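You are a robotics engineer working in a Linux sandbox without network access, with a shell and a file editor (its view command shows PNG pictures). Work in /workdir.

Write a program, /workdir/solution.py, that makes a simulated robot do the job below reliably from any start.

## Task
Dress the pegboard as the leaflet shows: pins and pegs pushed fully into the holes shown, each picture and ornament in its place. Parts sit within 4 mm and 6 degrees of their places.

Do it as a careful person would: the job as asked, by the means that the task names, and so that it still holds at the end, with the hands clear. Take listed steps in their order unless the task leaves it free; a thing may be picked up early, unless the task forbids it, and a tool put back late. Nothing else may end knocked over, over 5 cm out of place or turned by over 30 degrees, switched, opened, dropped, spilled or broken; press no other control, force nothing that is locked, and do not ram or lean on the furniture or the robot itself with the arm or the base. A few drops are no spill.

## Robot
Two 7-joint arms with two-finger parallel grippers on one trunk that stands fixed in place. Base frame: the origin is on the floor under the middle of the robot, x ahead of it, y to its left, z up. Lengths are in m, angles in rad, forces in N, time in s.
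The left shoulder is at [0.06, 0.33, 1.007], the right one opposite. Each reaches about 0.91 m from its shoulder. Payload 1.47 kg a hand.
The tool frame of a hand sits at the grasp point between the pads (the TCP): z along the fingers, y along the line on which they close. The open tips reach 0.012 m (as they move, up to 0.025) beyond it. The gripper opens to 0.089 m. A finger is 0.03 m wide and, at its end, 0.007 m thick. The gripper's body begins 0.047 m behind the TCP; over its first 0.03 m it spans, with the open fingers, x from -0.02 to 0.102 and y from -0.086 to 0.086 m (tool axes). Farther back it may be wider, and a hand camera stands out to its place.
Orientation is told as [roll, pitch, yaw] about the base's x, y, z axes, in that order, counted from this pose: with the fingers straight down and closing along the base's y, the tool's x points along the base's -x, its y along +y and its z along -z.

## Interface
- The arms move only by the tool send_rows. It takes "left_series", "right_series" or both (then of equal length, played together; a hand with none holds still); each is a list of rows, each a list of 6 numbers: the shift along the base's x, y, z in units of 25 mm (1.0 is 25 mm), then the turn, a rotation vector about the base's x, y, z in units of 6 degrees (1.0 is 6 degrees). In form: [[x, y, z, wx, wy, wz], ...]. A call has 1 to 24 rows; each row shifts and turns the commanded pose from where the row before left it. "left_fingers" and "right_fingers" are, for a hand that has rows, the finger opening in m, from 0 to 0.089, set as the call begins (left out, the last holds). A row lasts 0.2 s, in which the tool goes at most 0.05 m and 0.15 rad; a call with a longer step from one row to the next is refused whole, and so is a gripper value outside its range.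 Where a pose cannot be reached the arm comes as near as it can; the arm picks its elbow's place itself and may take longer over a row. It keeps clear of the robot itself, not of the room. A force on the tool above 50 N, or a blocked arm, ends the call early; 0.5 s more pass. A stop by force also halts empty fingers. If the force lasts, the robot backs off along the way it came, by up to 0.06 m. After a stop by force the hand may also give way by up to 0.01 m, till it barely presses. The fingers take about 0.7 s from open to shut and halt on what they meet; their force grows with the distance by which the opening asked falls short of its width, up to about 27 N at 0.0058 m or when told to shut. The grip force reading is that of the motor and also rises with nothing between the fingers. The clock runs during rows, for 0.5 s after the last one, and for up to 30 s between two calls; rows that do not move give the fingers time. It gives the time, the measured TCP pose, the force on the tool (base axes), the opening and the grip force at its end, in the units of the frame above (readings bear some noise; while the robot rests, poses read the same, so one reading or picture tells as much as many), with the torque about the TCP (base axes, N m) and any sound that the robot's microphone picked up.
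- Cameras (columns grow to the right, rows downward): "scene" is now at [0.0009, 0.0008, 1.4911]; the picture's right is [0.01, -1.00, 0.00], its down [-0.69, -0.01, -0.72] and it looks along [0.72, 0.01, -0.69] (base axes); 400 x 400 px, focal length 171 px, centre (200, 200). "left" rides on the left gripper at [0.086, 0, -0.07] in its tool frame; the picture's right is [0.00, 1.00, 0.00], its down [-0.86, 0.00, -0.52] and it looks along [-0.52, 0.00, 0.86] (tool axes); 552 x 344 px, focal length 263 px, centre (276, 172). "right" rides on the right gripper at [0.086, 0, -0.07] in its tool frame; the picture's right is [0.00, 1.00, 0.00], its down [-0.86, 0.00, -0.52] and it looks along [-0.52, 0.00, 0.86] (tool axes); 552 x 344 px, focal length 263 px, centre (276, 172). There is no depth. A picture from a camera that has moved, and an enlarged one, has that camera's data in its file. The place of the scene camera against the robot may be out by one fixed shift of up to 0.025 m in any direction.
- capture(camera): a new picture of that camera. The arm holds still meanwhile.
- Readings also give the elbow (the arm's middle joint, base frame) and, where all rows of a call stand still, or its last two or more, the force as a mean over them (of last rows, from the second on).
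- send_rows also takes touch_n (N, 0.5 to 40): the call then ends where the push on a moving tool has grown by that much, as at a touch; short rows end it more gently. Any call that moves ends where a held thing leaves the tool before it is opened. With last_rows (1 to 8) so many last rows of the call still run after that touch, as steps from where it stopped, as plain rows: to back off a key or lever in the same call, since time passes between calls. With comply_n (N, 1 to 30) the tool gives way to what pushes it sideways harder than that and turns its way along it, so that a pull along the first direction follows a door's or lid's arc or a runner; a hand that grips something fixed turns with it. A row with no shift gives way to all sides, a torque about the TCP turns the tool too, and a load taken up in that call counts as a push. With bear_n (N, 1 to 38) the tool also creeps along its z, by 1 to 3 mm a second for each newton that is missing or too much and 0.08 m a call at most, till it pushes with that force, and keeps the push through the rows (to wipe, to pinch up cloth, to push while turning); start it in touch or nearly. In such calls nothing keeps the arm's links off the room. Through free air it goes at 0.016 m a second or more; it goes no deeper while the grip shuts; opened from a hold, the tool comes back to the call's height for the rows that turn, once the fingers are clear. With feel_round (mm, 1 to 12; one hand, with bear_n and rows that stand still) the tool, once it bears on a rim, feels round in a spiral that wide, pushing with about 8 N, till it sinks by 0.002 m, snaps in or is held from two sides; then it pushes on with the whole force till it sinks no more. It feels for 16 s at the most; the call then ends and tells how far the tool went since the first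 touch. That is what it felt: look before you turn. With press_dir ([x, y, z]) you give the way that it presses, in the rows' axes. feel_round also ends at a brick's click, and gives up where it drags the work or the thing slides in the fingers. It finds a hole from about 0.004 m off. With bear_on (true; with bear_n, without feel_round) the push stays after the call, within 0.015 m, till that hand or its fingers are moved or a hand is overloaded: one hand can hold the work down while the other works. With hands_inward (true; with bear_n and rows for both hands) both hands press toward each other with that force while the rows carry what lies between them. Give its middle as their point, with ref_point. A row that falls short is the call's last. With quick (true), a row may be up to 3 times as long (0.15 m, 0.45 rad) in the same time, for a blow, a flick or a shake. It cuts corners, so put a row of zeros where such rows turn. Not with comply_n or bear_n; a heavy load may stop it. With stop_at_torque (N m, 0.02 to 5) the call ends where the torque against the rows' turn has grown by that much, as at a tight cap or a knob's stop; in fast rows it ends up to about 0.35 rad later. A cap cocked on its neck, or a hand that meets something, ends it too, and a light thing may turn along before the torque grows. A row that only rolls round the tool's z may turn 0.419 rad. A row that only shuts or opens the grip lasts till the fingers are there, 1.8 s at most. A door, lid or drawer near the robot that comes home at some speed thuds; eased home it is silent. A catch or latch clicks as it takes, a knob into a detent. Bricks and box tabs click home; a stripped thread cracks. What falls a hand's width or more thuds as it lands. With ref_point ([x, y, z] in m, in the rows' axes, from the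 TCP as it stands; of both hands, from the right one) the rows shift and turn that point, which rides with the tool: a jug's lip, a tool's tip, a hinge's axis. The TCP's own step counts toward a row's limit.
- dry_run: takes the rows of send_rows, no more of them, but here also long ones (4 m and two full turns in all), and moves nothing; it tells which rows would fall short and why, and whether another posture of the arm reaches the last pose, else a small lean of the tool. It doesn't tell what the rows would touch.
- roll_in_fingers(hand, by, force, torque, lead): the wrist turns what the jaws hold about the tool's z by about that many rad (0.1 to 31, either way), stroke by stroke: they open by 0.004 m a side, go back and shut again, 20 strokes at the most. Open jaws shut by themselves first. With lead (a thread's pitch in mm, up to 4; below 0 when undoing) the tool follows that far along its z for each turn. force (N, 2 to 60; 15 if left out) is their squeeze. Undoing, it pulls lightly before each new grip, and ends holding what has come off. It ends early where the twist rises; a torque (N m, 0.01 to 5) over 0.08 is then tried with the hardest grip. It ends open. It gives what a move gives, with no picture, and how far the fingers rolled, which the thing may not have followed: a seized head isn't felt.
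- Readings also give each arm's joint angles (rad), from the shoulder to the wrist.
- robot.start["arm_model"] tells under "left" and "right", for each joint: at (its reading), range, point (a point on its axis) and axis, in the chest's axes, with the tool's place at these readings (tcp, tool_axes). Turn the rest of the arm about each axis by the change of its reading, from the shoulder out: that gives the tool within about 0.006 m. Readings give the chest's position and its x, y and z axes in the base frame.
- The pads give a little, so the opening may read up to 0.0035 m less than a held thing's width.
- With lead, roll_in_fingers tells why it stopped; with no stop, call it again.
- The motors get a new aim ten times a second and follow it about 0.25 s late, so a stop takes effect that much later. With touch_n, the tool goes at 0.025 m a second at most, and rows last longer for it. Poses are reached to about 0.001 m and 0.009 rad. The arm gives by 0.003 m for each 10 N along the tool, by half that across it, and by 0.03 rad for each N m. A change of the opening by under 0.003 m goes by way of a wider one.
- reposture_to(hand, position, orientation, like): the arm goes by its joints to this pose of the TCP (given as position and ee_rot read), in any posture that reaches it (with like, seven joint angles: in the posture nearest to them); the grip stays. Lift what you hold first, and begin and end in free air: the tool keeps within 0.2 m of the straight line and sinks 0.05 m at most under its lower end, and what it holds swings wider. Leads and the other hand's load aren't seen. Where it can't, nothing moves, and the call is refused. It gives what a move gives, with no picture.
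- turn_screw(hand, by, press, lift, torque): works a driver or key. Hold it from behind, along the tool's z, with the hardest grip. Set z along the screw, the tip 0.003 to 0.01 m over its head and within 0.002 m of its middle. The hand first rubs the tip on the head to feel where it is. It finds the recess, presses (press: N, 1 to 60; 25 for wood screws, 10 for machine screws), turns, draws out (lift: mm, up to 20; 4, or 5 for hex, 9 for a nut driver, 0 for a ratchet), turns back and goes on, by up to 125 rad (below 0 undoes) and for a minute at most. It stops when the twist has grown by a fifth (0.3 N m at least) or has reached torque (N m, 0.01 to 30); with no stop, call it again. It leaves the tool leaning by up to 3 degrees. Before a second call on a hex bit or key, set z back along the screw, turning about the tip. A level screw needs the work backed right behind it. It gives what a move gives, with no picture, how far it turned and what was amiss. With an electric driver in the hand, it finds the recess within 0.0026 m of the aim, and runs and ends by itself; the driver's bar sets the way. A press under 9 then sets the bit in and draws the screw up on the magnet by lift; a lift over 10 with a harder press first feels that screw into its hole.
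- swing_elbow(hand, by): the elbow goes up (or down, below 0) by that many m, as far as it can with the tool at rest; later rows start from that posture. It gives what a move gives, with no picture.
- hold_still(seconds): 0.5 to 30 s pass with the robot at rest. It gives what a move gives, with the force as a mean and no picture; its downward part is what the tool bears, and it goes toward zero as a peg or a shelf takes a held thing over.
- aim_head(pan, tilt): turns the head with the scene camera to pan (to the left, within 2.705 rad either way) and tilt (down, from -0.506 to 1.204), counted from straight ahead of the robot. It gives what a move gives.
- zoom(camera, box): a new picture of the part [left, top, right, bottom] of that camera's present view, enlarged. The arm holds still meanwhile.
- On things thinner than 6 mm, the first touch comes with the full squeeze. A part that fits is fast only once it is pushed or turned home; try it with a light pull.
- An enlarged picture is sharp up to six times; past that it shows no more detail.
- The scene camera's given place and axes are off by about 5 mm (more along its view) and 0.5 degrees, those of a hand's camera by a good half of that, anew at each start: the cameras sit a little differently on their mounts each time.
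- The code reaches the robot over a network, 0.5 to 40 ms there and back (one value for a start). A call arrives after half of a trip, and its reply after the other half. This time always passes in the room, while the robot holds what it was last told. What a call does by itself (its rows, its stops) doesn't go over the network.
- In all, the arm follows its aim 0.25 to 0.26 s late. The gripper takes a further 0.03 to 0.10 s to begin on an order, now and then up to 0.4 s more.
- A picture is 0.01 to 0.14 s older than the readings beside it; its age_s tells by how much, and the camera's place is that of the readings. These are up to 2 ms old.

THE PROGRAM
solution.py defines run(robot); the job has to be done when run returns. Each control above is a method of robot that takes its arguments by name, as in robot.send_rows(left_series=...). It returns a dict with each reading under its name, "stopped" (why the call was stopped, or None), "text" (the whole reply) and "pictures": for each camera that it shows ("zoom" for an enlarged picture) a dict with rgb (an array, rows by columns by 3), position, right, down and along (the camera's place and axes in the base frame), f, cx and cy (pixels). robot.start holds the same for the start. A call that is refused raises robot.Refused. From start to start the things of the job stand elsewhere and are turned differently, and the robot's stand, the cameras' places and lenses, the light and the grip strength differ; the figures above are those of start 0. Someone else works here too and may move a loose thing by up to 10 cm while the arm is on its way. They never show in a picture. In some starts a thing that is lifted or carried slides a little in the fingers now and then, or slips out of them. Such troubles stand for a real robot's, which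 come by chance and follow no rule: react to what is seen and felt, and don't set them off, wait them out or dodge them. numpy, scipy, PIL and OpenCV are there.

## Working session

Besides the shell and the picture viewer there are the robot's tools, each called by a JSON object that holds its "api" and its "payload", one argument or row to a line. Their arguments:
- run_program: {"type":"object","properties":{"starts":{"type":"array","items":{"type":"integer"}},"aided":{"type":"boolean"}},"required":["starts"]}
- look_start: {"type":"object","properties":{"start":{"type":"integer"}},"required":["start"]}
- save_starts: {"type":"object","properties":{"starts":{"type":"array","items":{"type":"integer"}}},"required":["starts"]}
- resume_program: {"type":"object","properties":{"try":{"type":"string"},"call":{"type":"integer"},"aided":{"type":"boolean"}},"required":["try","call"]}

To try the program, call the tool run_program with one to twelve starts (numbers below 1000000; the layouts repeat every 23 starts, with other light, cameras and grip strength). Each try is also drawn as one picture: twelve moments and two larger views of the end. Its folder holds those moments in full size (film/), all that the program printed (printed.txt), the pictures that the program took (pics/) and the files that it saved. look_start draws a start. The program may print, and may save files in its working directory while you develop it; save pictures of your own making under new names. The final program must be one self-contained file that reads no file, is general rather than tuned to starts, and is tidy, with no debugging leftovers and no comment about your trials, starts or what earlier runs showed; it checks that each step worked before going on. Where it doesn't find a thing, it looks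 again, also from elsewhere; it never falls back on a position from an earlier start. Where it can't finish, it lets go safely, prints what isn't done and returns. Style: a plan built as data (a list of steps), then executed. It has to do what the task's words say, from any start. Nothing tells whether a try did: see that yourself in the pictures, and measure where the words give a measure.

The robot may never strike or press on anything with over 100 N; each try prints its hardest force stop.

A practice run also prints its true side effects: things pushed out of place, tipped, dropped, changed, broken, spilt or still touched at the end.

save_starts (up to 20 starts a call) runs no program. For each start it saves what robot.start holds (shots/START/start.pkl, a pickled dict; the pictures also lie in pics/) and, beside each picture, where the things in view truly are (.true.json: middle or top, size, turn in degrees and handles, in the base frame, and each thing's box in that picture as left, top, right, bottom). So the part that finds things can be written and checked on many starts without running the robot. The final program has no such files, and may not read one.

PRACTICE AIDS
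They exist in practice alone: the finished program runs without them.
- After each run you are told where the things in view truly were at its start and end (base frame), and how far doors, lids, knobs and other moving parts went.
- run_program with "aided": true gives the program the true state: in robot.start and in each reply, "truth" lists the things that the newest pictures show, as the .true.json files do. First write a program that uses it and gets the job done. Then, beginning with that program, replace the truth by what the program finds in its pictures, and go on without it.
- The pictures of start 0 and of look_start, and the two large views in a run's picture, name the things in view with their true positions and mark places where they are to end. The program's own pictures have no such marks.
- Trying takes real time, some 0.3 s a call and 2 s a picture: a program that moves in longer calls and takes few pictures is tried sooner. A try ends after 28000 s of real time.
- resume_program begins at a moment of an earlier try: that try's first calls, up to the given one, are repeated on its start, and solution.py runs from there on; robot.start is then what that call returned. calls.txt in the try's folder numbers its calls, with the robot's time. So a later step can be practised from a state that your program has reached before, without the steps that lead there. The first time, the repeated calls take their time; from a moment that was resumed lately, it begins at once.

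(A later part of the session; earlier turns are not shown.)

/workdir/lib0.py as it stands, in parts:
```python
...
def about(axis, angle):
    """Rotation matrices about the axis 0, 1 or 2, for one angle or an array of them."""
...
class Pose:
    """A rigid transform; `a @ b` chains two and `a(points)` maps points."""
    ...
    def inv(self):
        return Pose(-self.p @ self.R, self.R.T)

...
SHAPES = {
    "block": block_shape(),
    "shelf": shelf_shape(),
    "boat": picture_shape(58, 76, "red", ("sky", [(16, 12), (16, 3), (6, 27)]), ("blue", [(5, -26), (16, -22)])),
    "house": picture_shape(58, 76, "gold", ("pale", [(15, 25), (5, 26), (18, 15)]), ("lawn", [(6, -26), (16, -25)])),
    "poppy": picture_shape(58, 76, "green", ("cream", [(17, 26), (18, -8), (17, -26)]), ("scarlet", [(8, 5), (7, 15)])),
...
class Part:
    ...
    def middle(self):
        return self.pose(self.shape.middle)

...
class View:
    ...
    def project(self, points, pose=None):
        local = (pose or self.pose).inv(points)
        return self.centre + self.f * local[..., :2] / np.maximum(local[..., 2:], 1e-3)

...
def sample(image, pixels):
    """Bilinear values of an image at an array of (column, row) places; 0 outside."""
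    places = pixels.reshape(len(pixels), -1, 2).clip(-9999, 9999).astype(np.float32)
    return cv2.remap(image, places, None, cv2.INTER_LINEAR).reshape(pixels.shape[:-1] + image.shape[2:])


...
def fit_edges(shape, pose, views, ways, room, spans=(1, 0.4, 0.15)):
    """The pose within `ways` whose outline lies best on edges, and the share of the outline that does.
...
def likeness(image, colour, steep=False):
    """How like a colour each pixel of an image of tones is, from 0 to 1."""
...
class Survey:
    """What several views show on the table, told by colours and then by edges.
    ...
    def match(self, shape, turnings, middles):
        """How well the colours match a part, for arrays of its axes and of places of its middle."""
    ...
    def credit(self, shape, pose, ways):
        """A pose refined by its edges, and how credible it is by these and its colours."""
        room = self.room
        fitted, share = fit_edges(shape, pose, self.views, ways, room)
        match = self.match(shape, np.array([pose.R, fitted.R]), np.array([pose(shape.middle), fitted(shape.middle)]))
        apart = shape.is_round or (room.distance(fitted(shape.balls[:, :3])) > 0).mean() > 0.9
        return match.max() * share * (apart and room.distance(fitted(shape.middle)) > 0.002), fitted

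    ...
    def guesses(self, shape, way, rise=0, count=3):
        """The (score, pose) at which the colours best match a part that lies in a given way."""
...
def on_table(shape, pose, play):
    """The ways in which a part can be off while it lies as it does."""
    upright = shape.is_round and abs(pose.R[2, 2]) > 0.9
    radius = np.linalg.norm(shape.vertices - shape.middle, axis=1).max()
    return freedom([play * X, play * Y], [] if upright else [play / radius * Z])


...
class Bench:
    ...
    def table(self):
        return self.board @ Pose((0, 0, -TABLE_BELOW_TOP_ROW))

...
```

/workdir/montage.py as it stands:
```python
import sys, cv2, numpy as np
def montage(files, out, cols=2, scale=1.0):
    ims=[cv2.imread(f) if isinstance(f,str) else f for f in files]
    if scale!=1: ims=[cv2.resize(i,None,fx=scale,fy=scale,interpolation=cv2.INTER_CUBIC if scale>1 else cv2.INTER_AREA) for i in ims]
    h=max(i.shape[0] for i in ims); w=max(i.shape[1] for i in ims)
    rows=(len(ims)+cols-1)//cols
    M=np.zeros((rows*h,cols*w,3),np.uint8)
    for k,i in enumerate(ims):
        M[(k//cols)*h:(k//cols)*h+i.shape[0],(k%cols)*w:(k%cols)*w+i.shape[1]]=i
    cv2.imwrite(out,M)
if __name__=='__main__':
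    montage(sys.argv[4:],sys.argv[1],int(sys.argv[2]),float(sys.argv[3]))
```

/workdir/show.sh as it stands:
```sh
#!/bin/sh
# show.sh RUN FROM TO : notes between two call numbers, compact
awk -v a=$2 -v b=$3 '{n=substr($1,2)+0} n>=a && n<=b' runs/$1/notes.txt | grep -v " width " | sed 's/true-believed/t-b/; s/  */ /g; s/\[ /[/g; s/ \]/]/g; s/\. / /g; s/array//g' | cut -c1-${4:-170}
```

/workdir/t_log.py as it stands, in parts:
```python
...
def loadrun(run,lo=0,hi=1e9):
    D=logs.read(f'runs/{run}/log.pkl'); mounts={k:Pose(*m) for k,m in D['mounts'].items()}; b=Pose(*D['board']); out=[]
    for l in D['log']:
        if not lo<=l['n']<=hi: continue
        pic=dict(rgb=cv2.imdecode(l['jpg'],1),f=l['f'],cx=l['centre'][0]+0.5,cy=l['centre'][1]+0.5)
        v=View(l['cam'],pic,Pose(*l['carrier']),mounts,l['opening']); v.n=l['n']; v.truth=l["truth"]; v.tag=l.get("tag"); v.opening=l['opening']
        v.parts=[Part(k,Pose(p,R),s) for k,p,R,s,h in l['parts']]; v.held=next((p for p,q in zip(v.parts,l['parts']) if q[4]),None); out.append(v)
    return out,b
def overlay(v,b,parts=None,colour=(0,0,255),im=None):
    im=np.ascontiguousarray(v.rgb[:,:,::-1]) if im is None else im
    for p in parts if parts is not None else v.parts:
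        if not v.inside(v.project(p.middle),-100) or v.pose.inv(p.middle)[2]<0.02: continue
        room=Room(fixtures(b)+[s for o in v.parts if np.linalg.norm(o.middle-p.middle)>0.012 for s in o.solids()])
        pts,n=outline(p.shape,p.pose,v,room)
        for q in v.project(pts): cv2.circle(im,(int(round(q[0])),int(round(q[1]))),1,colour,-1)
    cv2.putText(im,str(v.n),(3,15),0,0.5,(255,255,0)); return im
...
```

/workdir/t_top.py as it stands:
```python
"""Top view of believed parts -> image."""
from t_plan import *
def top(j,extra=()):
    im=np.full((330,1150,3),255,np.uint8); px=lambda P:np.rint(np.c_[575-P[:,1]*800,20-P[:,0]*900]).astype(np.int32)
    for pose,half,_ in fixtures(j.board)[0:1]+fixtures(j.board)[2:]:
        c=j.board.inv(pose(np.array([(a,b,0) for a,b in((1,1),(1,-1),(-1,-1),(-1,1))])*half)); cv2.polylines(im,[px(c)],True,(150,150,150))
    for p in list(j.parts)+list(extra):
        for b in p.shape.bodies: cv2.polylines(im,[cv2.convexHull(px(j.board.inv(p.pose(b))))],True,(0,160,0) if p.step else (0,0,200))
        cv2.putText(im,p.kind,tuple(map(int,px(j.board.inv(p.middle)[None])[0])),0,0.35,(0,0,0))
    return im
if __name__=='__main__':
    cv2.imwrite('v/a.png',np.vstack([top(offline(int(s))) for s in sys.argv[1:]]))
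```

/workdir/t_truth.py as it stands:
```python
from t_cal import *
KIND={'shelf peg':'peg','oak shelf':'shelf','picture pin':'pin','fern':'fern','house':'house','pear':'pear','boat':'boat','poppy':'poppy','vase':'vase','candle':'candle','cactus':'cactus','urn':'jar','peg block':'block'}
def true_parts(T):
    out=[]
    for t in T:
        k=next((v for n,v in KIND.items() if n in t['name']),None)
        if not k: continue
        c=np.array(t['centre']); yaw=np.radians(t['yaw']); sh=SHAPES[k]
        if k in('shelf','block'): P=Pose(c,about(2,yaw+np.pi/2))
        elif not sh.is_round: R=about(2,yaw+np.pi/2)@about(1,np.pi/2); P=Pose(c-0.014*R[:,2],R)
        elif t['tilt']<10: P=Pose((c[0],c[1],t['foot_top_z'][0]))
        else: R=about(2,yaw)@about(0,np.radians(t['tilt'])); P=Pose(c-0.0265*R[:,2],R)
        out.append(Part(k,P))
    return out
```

View /workdir/v/a.png

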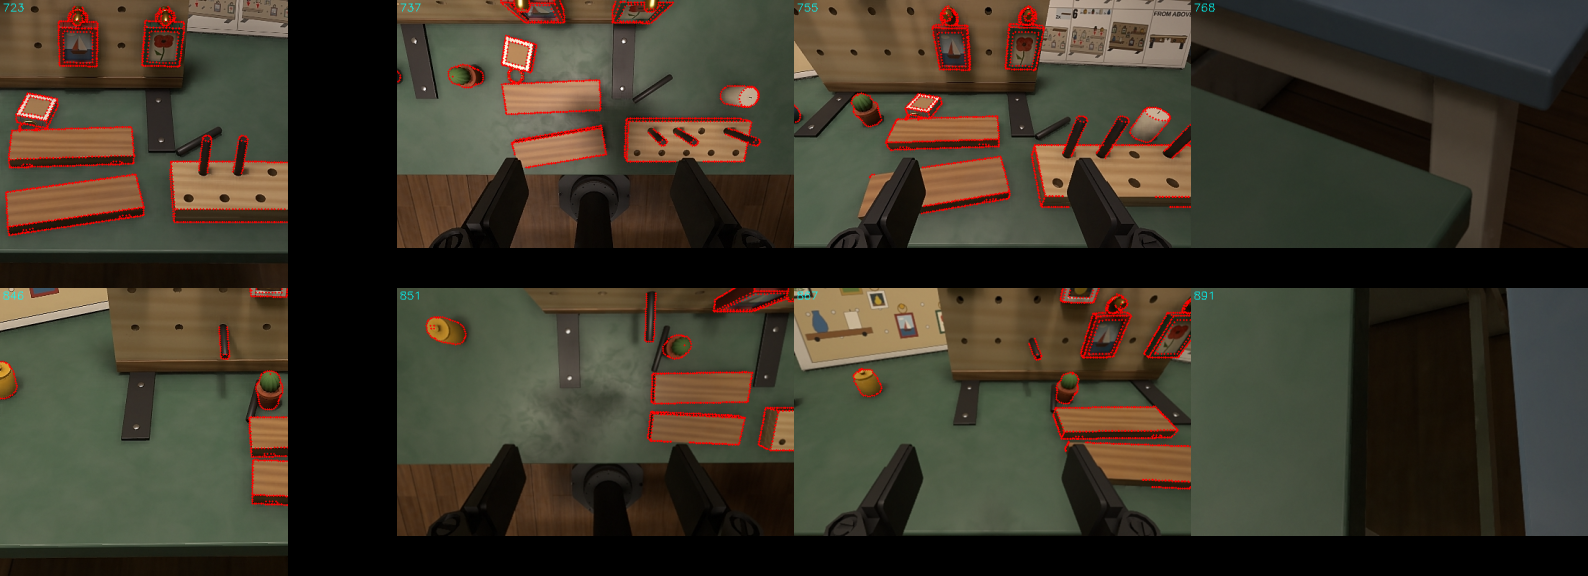

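```bash
cd /workdir && cat > t_q.py <<'EOF'
from t_log import *
np.set_printoptions(precision=2,suppress=True,linewidth=150)
rows=[]
for run,a,z,c,yaw in (('025_start26',722,761,(0.689,-0.117,0.746),35),('025_start30',844,877,(0.741,-0.05,0.746),76),('025_start28',76,98,None,0)):
    V,b=loadrun(run,a,z+8); vs=[v for v in V if v.n<=z]; known=V[-1].parts; table=b@Pose((0,0,-0.305))
    ims=[]
    for v in vs[:4:3]+vs[5:8:2]:
        g=np.mgrid[0.2:-0.4:-0.002,0.8:-0.8:-0.002,:1].reshape(3,-1).T
        ims.append(sample(v.rgb,v.project(table(g)).reshape(300,800,2))[:,:,::-1])
    rows.append(np.hstack([ims[1][:,:130],ims[2][:,:130],ims[0][:,-130:],ims[3][:,-130:]]))
    if c is None: continue
    sh=SHAPES['peg']; R=about(2,np.radians(yaw+90))@about(1,np.pi/2); P=Pose(np.array(c)-R@sh.middle,R)
    S=Survey(vs,b,known)
    P=fit_edges(sh,P,vs,on_table(sh,P,0.005),S.room)[0]
    for v,T in zip(vs,S.tones):
        px=v.project(P(np.array([(0,0,z/1e3) for z in range(4,84,6)]))); ok=sample(v.clear,px)>0.99
        if ok.sum()>5: print(v.n,np.median(sample(T,px)[ok],0),likeness(sample(T,px)[ok],'coal').mean().round(2))
    print('match',S.match(sh,P.R[None],P(sh.middle)[None]),'credit',S.credit(sh,P,on_table(sh,P,0.005))[0])
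    print([(round(float(s),2),table.inv(p(sh.middle))) for s,p in S.guesses(sh,sh.rests[1],0,6)])
im=np.hstack(rows)
for k in range(12):
    for u in range(0,130,25): cv2.line(im,(k*130+(u if k%4<2 else 129-u),0),(k*130+(u if k%4<2 else 129-u),12),(0,255,255))
cv2.imwrite('v/a.png',im)
EOF
OMP_NUM_THREADS=1 python t_q.py
```

```text
Traceback (most recent call last):
  File "/workdir/t_q.py", line 9, in <module>
    ims.append(sample(v.rgb,v.project(table(g)).reshape(300,800,2))[:,:,::-1])
                            ~~~~~~~~~~~~~~~~~~~~~~~~~~~^^^^^^^^^^^
ValueError: cannot reshape array of size 481600 into shape (300,800,2)
```

View /workdir/v/a.png

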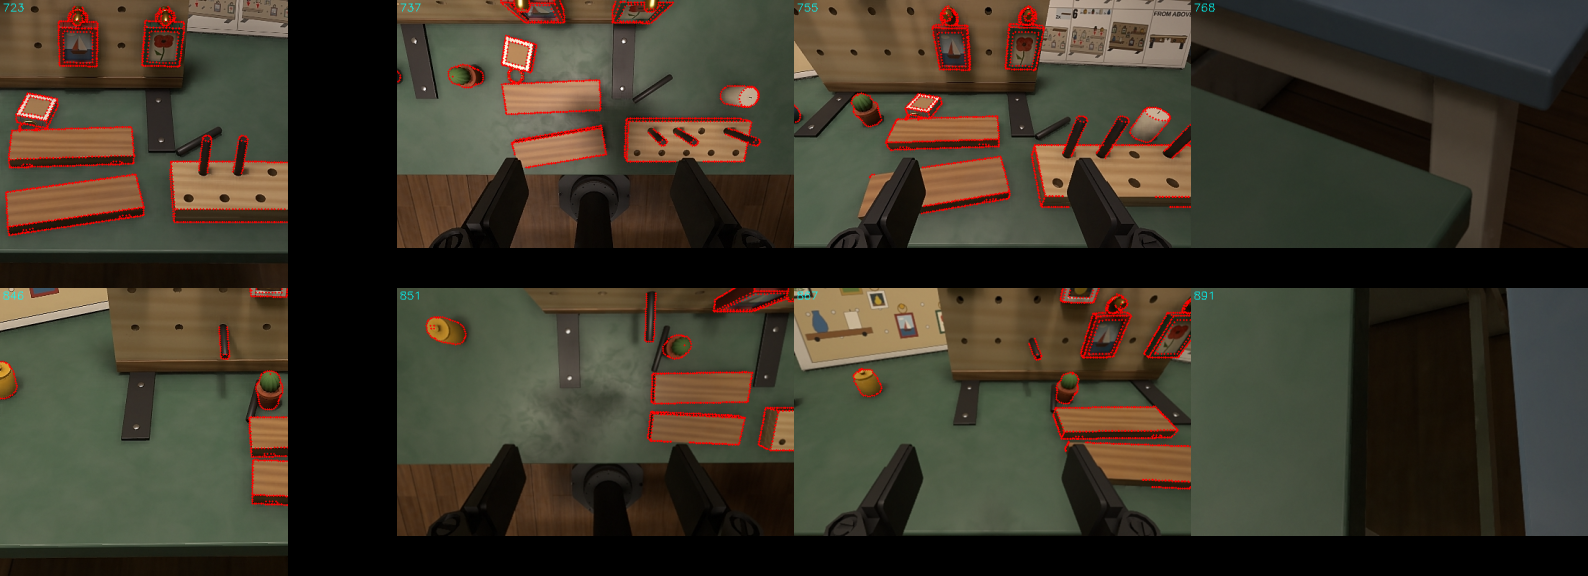

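```bash
cd /workdir && sed -i 's/reshape(300,800,2)/reshape(-1,800,2)/' t_q.py && OMP_NUM_THREADS=1 python t_q.py
```

```text
723 [ 0.24  0.11 -0.56] 0.34
729 [ 0.2   0.1  -0.39] 0.24
737 [ 0.19  0.12 -0.35] 0.19
740 [ 0.18  0.12 -0.03] 0.06
755 [ 0.25  0.11 -0.65] 0.34
761 [ 0.27  0.08 -0.67] 0.5
match [0.16] credit 0.1154231441509399
[(0.78, array([-0.27, -0.69,  0.01])), (0.78, array([-0.25, -0.69,  0.01])), (0.73, array([-0.  , -0.7 ,  0.01])), (0.72, array([-0.04, -0.7 ,  0.01])), (0.7, array([-0.06, -0.7 ,  0.01])), (0.67, array([-0.22, -0.69,  0.01]))]
845 [ 0.35  0.06 -0.42] 0.21
846 [ 0.33  0.09 -0.43] 0.17
851 [ 0.2   0.13 -0.48] 0.21
859 [ 0.21 -0.   -0.18] 0.12
867 [ 0.27  0.12 -0.72] 0.39
872 [ 0.47 -0.15 -0.58] 0.15
match [0.14] credit 0.0
[(0.53, array([-0.29, -0.52,  0.01])), (0.53, array([-0.29, -0.54,  0.01])), (0.52, array([-0.27, -0.69,  0.01])), (0.51, array([-0.13, -0.69,  0.01])), (0.5, array([-0.15, -0.69,  0.01])), (0.49, array([-0.25, -0.69,  0.01]))]
```

View /workdir/v/a.png

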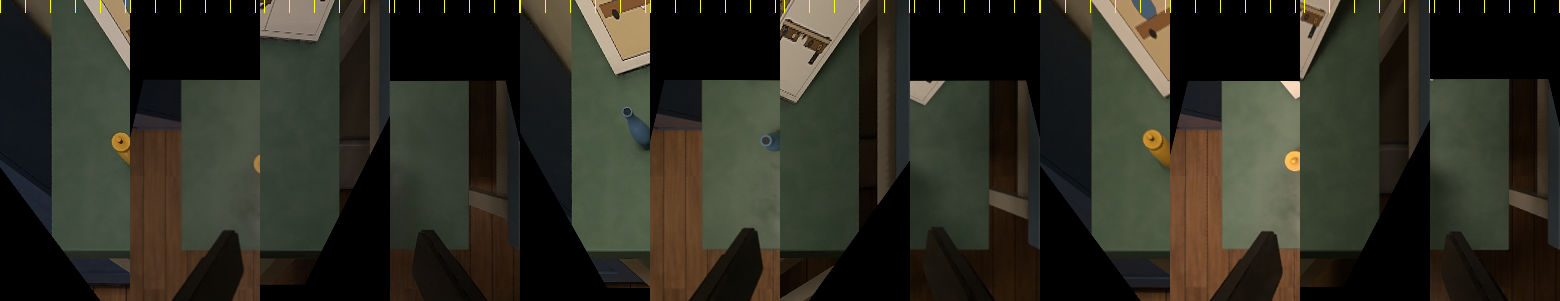

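```bash
cd /workdir && ./show.sh 025_start28 455 720 230 | grep -v "held\|placed"; sed -n 517,540p runs/025_start28/calls.txt | tr '\n' ';'; python t_log.py 025_start28 480 560; ls runs/025_start28/film
```

```text
[455 918s] pushed off [-0.4 0.3 -0.3] F [-0.9 -2.1 -1.1] w 13.1
[461 922s] SHIFT shelf 0.0 -0.07 | left cost 0.1+0.6 open 74 z[-0 0 -1.] x[-0.1 -1 -0.]
[466 963s] pick shelf [0.3 0.2 0.] share 0.94 t-b [-0.7 -0.1 0.5] yaw 85.0 tilt 0
[480 988s] grip [-0.2 0 0.2] [0 -0.2 0.] 0.59 t-b [-0 1 1.] yaw -90.0 tilt 0
[516 1068s] SEEK block 0.73 z [-0 -0 1.] no truth
[516 1068s] SURVEY missing {}
[516 1068s] PLAN pin 0.0 -0.07 | left cost 2.0+1.4 open 32 z[0.2 -0 -1.] x[-1 0 -0.2]
[523 1085s] pick pin [-1 -0.4 0.] share 0.75 t-b [1.2 0.2 -0.1] yaw -83.0 tilt 92
[533 1098s] stop reposture_to stopped (left hand): the arm was blocked (hand on something outside); the commanded pose is now the measured o [0.6767, 0.2134, 0.8192] [0.2603, -0.5301, 1.1068]
[533 1101s] SETBACK the left arm was stopped: stopped (left hand): the arm was blocked (hand on something outside); the commanded pose is now the measured one
[539 1111s] grip [-0.1 -0 0.] [0 -3.2 0.] 0.8 t-b [0.7 -0.7 -0.3] yaw -75.0 tilt 4
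[566 1151s] SURVEY missing {}
[566 1151s] PLAN pin 0.195 0.0 | left cost 0.1+0.4 open 32 z[0.2 -0.1 -1.] x[0.9 -0.4 0.3]
[570 1180s] pick pin [-0.1 0.2 0.] share 0.61 t-b [-0.2 -0.7 0.3] yaw -76.0 tilt 0
[581 1198s] fit pin 0.195 0.0 | left cost 0.1+0.6 open 31 z[1 0.2 -0.2] x[-0.3 0.7 -0.7]
[585 1204s] grip [0.6 0 -0.4] [-0 -0.2 0.] 0.72 t-b [0.5 0.2 0.3] yaw 90.0 tilt 90
[588 1209s] entered off [-13.8 -1.1 1.3] F [-0.5 1.4 -3.3] w 13.4
[589 1211s] pushed off [-0.6 -1.2 0.8] F [-1.7 0.3 -1.9] w 13.4
[595 1215s] SHIFT pin 0.0 -0.07 | right cost 4.0+1.8 open 19 z[0.5 0.4 -0.7] x[0.6 0.5 0.7]
[602 1236s] pick pin [0 -0.5 0.] share 0.83 t-b [0.2 -0.1 -0.1] yaw -52.0 tilt 92
[614 1255s] grip [-0.5 0 0.7] [0 2.9 0.] 0.42 t-b [-0.7 -0.5 0.3] yaw 1.0 tilt 92
[616 1255s] grip [-0.9 0 0.9] [0 2.7 0.] 0.4 t-b [-0.7 -0.3 0.7] yaw 1.0 tilt 92
[643 1301s] SURVEY missing {}
[643 1301s] PLAN pin 0.0 -0.07 | right cost 2.0+1.2 open 32 z[-0 0.2 -1.] x[0 -1 -0.2]
[647 1331s] pick pin [0.5 -2 0.] share 0.77 t-b [-0.3 2 -0.1] yaw 1.0 tilt 92
[658 1351s] fit pin 0.0 -0.07 | right cost 2.0+1.9 open 32 z[0.2 0.9 -0.4] x[-1 0.2 -0.1]
[662 1356s] grip [-1.5 0 0.9] [-0 -3.5 0.] 0.7 t-b [0.2 -0.4 -0.2] yaw -93.0 tilt 91
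[666 1362s] entered off [-14.4 -0.1 0.2] F [-0.6 -1 -2.4] w 13.6
[667 1363s] pushed off [-12.7 -0 0.5] F [-4.6 -2 -2.2] w 13.6
[676 1381s] grip [-0.3 0 0.8] [0 0.8 -0.] 0.82 t-b [0 0.1 0.1] yaw 122.0 tilt 0
[712 1459s] SEEK block 0.84 z [-0 -0 1.] no truth
[712 1459s] SURVEY missing {}
[712 1459s] PLAN pin 0.0 -0.07 | left cost 0.0+0.6 open 32 z[0 -0 -1.] x[-0.7 -0.7 0.]
[717 1473s] pick pin [0.3 -0.3 0.] share 0.79 t-b [-0.2 -0.3 0.3] yaw 122.0 tilt 0
517 1076.9 s reposture_to;518 1078.8 s send_rows;519 1081.4 s reposture_to;520 1082.5 s reposture_to;521 1083.6 s reposture_to;522 1084.7 s send_rows;523 1084.7 s capture;524 1086.3 s send_rows;525 1087.4 s send_rows;526 1088.6 s send_rows;527 1090.7 s send_rows;528 1091.8 s send_rows;529 1093.0 s send_rows;530 1094.1 s send_rows;531 1096.0 s send_rows;532 1098.2 s send_rows;533 1101.0 s reposture_to;534 1102.7 s send_rows;535 1104.2 s reposture_to;536 1106.3 s reposture_to;537 1110.7 s reposture_to;538 1110.8 s zoom;539 1110.8 s zoom;540 1113.2 s send_rows;480r 488s 489s 490s 491s 495l 498l 503r 506r 510l 511r 515l 516r 523l 538l 539r 547s 548s 549s 550s 554l 557l
00_0s.png
01_74s.png
02_143s.png
03_382s.png
04_740s.png
05_1020s.png
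06_1402s.png
07_1749s.png
08_2407s.png
09_3283s.png
10_3639s.png
11_4127s.png
```

```bash
cd /workdir && cat > t_q.py <<'EOF'
from t_log import *
import t_top,types
np.set_printoptions(precision=3,suppress=True,linewidth=150)
V,b=loadrun('025_start28',488,557); v=next(v for v in V if v.n==523)
print(v.carrier.p,v.carrier.R, [(p.kind,p.middle) for p in v.parts if np.linalg.norm(p.middle[:2]-(0.68,0.21))<0.15])
for w in V:
    if w.n in(490,523,549): print(w.n,[(t['name'][-10:],t['centre'],t['tilt']) for t in w.truth if np.linalg.norm(np.array(t['centre'][:2])-(0.68,0.21))<0.13])
montage([overlay(w,b) for w in V if w.n in(490,495,523,538,539,549)],'v/a.png',3,0.9)
EOF
OMP_NUM_THREADS=1 python t_q.py; grep -n "533" runs/025_start28/notes.txt | cut -c1-400 | head -3; tail -3 runs/025_start28/printed.txt
```

```text
[0.738 0.207 0.829] [[-0.984  0.012  0.175]
 [ 0.012  1.    -0.002]
 [-0.175  0.    -0.985]] [('pin', array([0.8  , 0.196, 1.045])), ('shelf', array([0.686, 0.13 , 0.749])), ('house', array([0.589, 0.286, 0.748])), ('pear', array([0.582, 0.2  , 0.748])), ('pin', array([0.762, 0.086, 0.748])), ('pin', array([0.77 , 0.206, 0.748]))]
490 [(' oak shelf', [0.686, 0.13, 0.749], 0), (' miniature', [0.589, 0.286, 0.748], 90), (' miniature', [0.582, 0.201, 0.748], 90), ('icture pin', [0.77, 0.206, 0.748], 92), (' oak shelf', [0.686, 0.13, 0.749], 0), (' miniature', [0.589, 0.286, 0.748], 90), (' miniature', [0.582, 0.201, 0.748], 90), ('icture pin', [0.77, 0.206, 0.748], 92), (' oak shelf', [0.686, 0.13, 0.749], 0), (' miniature', [0.589, 0.286, 0.748], 90), (' miniature', [0.582, 0.201, 0.748], 90), ('icture pin', [0.77, 0.206, 0.748], 92)]
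523 [(' oak shelf', [0.686, 0.13, 0.749], 0), (' miniature', [0.589, 0.286, 0.748], 90), (' miniature', [0.582, 0.201, 0.748], 90), ('icture pin', [0.77, 0.206, 0.748], 92)]
549 [(' oak shelf', [0.686, 0.13, 0.749], 0), (' miniature', [0.589, 0.286, 0.748], 90), (' miniature', [0.582, 0.201, 0.748], 90), (' oak shelf', [0.686, 0.13, 0.749], 0), (' miniature', [0.589, 0.286, 0.748], 90), (' miniature', [0.582, 0.201, 0.748], 90), (' oak shelf', [0.686, 0.13, 0.749], 0), (' miniature', [0.589, 0.286, 0.748], 90), (' miniature', [0.582, 0.201, 0.748], 90)]
79:[533 1098s]   stop reposture_to stopped (left hand): the arm was blocked (hand on something outside); the commanded pose is now the measured o [0.6767, 0.2134, 0.8192] [0.2603, -0.5301, 1.1068]
80:[533 1101s] SETBACK the left arm was stopped: stopped (left hand): the arm was blocked (hand on something outside); the commanded pose is now the measured one
SETBACK no way to take a pear to its place
SETBACK no way to take a pear to its place
not done: ['pear', 'cactus']
```

View /workdir/v/a.png

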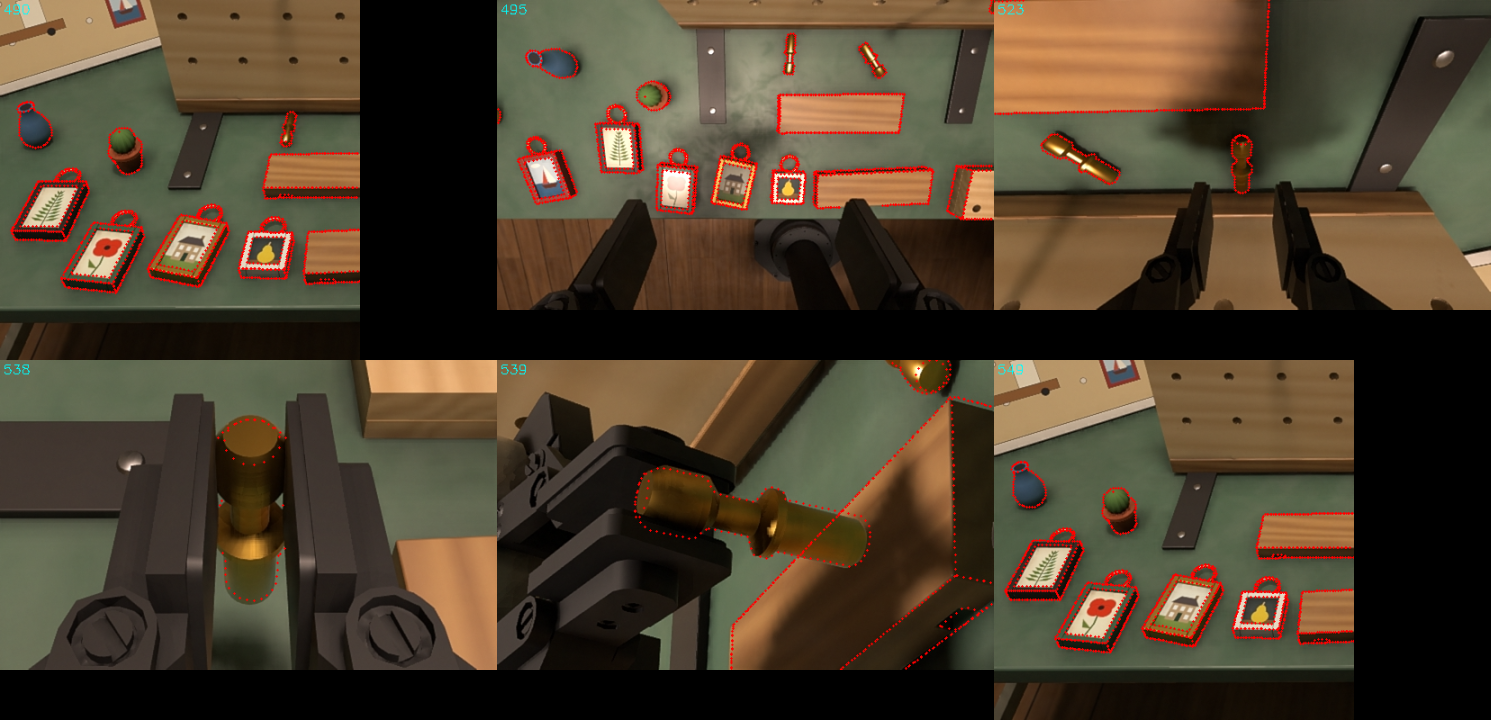

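```bash
cd /workdir && cat build.sh && wc -l src/*.py && ls
```

```text
#!/bin/sh
cd /workdir
cat src/a_head.py src/b_kin.py src/b_shapes.py src/c_view.py src/c_zfit.py src/d_arm.py src/e_eyes.py src/e_plan.py src/e_job.py > lib0.py; cat lib0.py src/z_dev.py > solution.py
   146 src/a_head.py
   169 src/b_kin.py
   251 src/b_shapes.py
   128 src/c_view.py
   392 src/c_zfit.py
   231 src/d_arm.py
   219 src/e_eyes.py
   419 src/e_job.py
   252 src/e_plan.py
    10 src/f_run.py
    38 src/x_base.py
    27 src/x_chaos.py
    59 src/x_collect.py
    45 src/x_drop.py
    43 src/x_kin.py
    71 src/z_dev.py
  2500 total
build.sh
ed.py
lib0.py
logs.py
montage.py
odd.py
pics
runs
shots
show.sh
solution.py
src
start0
t_a.py
t_board.py
t_cal.py
t_cal2.py
t_cal3.py
t_chk.py
t_col.py
t_dbg.py
t_h.py
t_l2.py
t_l3.py
t_log.py
t_m.py
t_mc.py
t_mcd.py
t_mem.py
t_odd.py
t_odd2.py
t_p2.py
t_plan.py
t_prof.py
t_q.py
t_rect.py
t_shade.py
t_shape.py
t_sim.py
t_sur.py
t_tab.py
t_top.py
t_truth.py
v
xk.py
```

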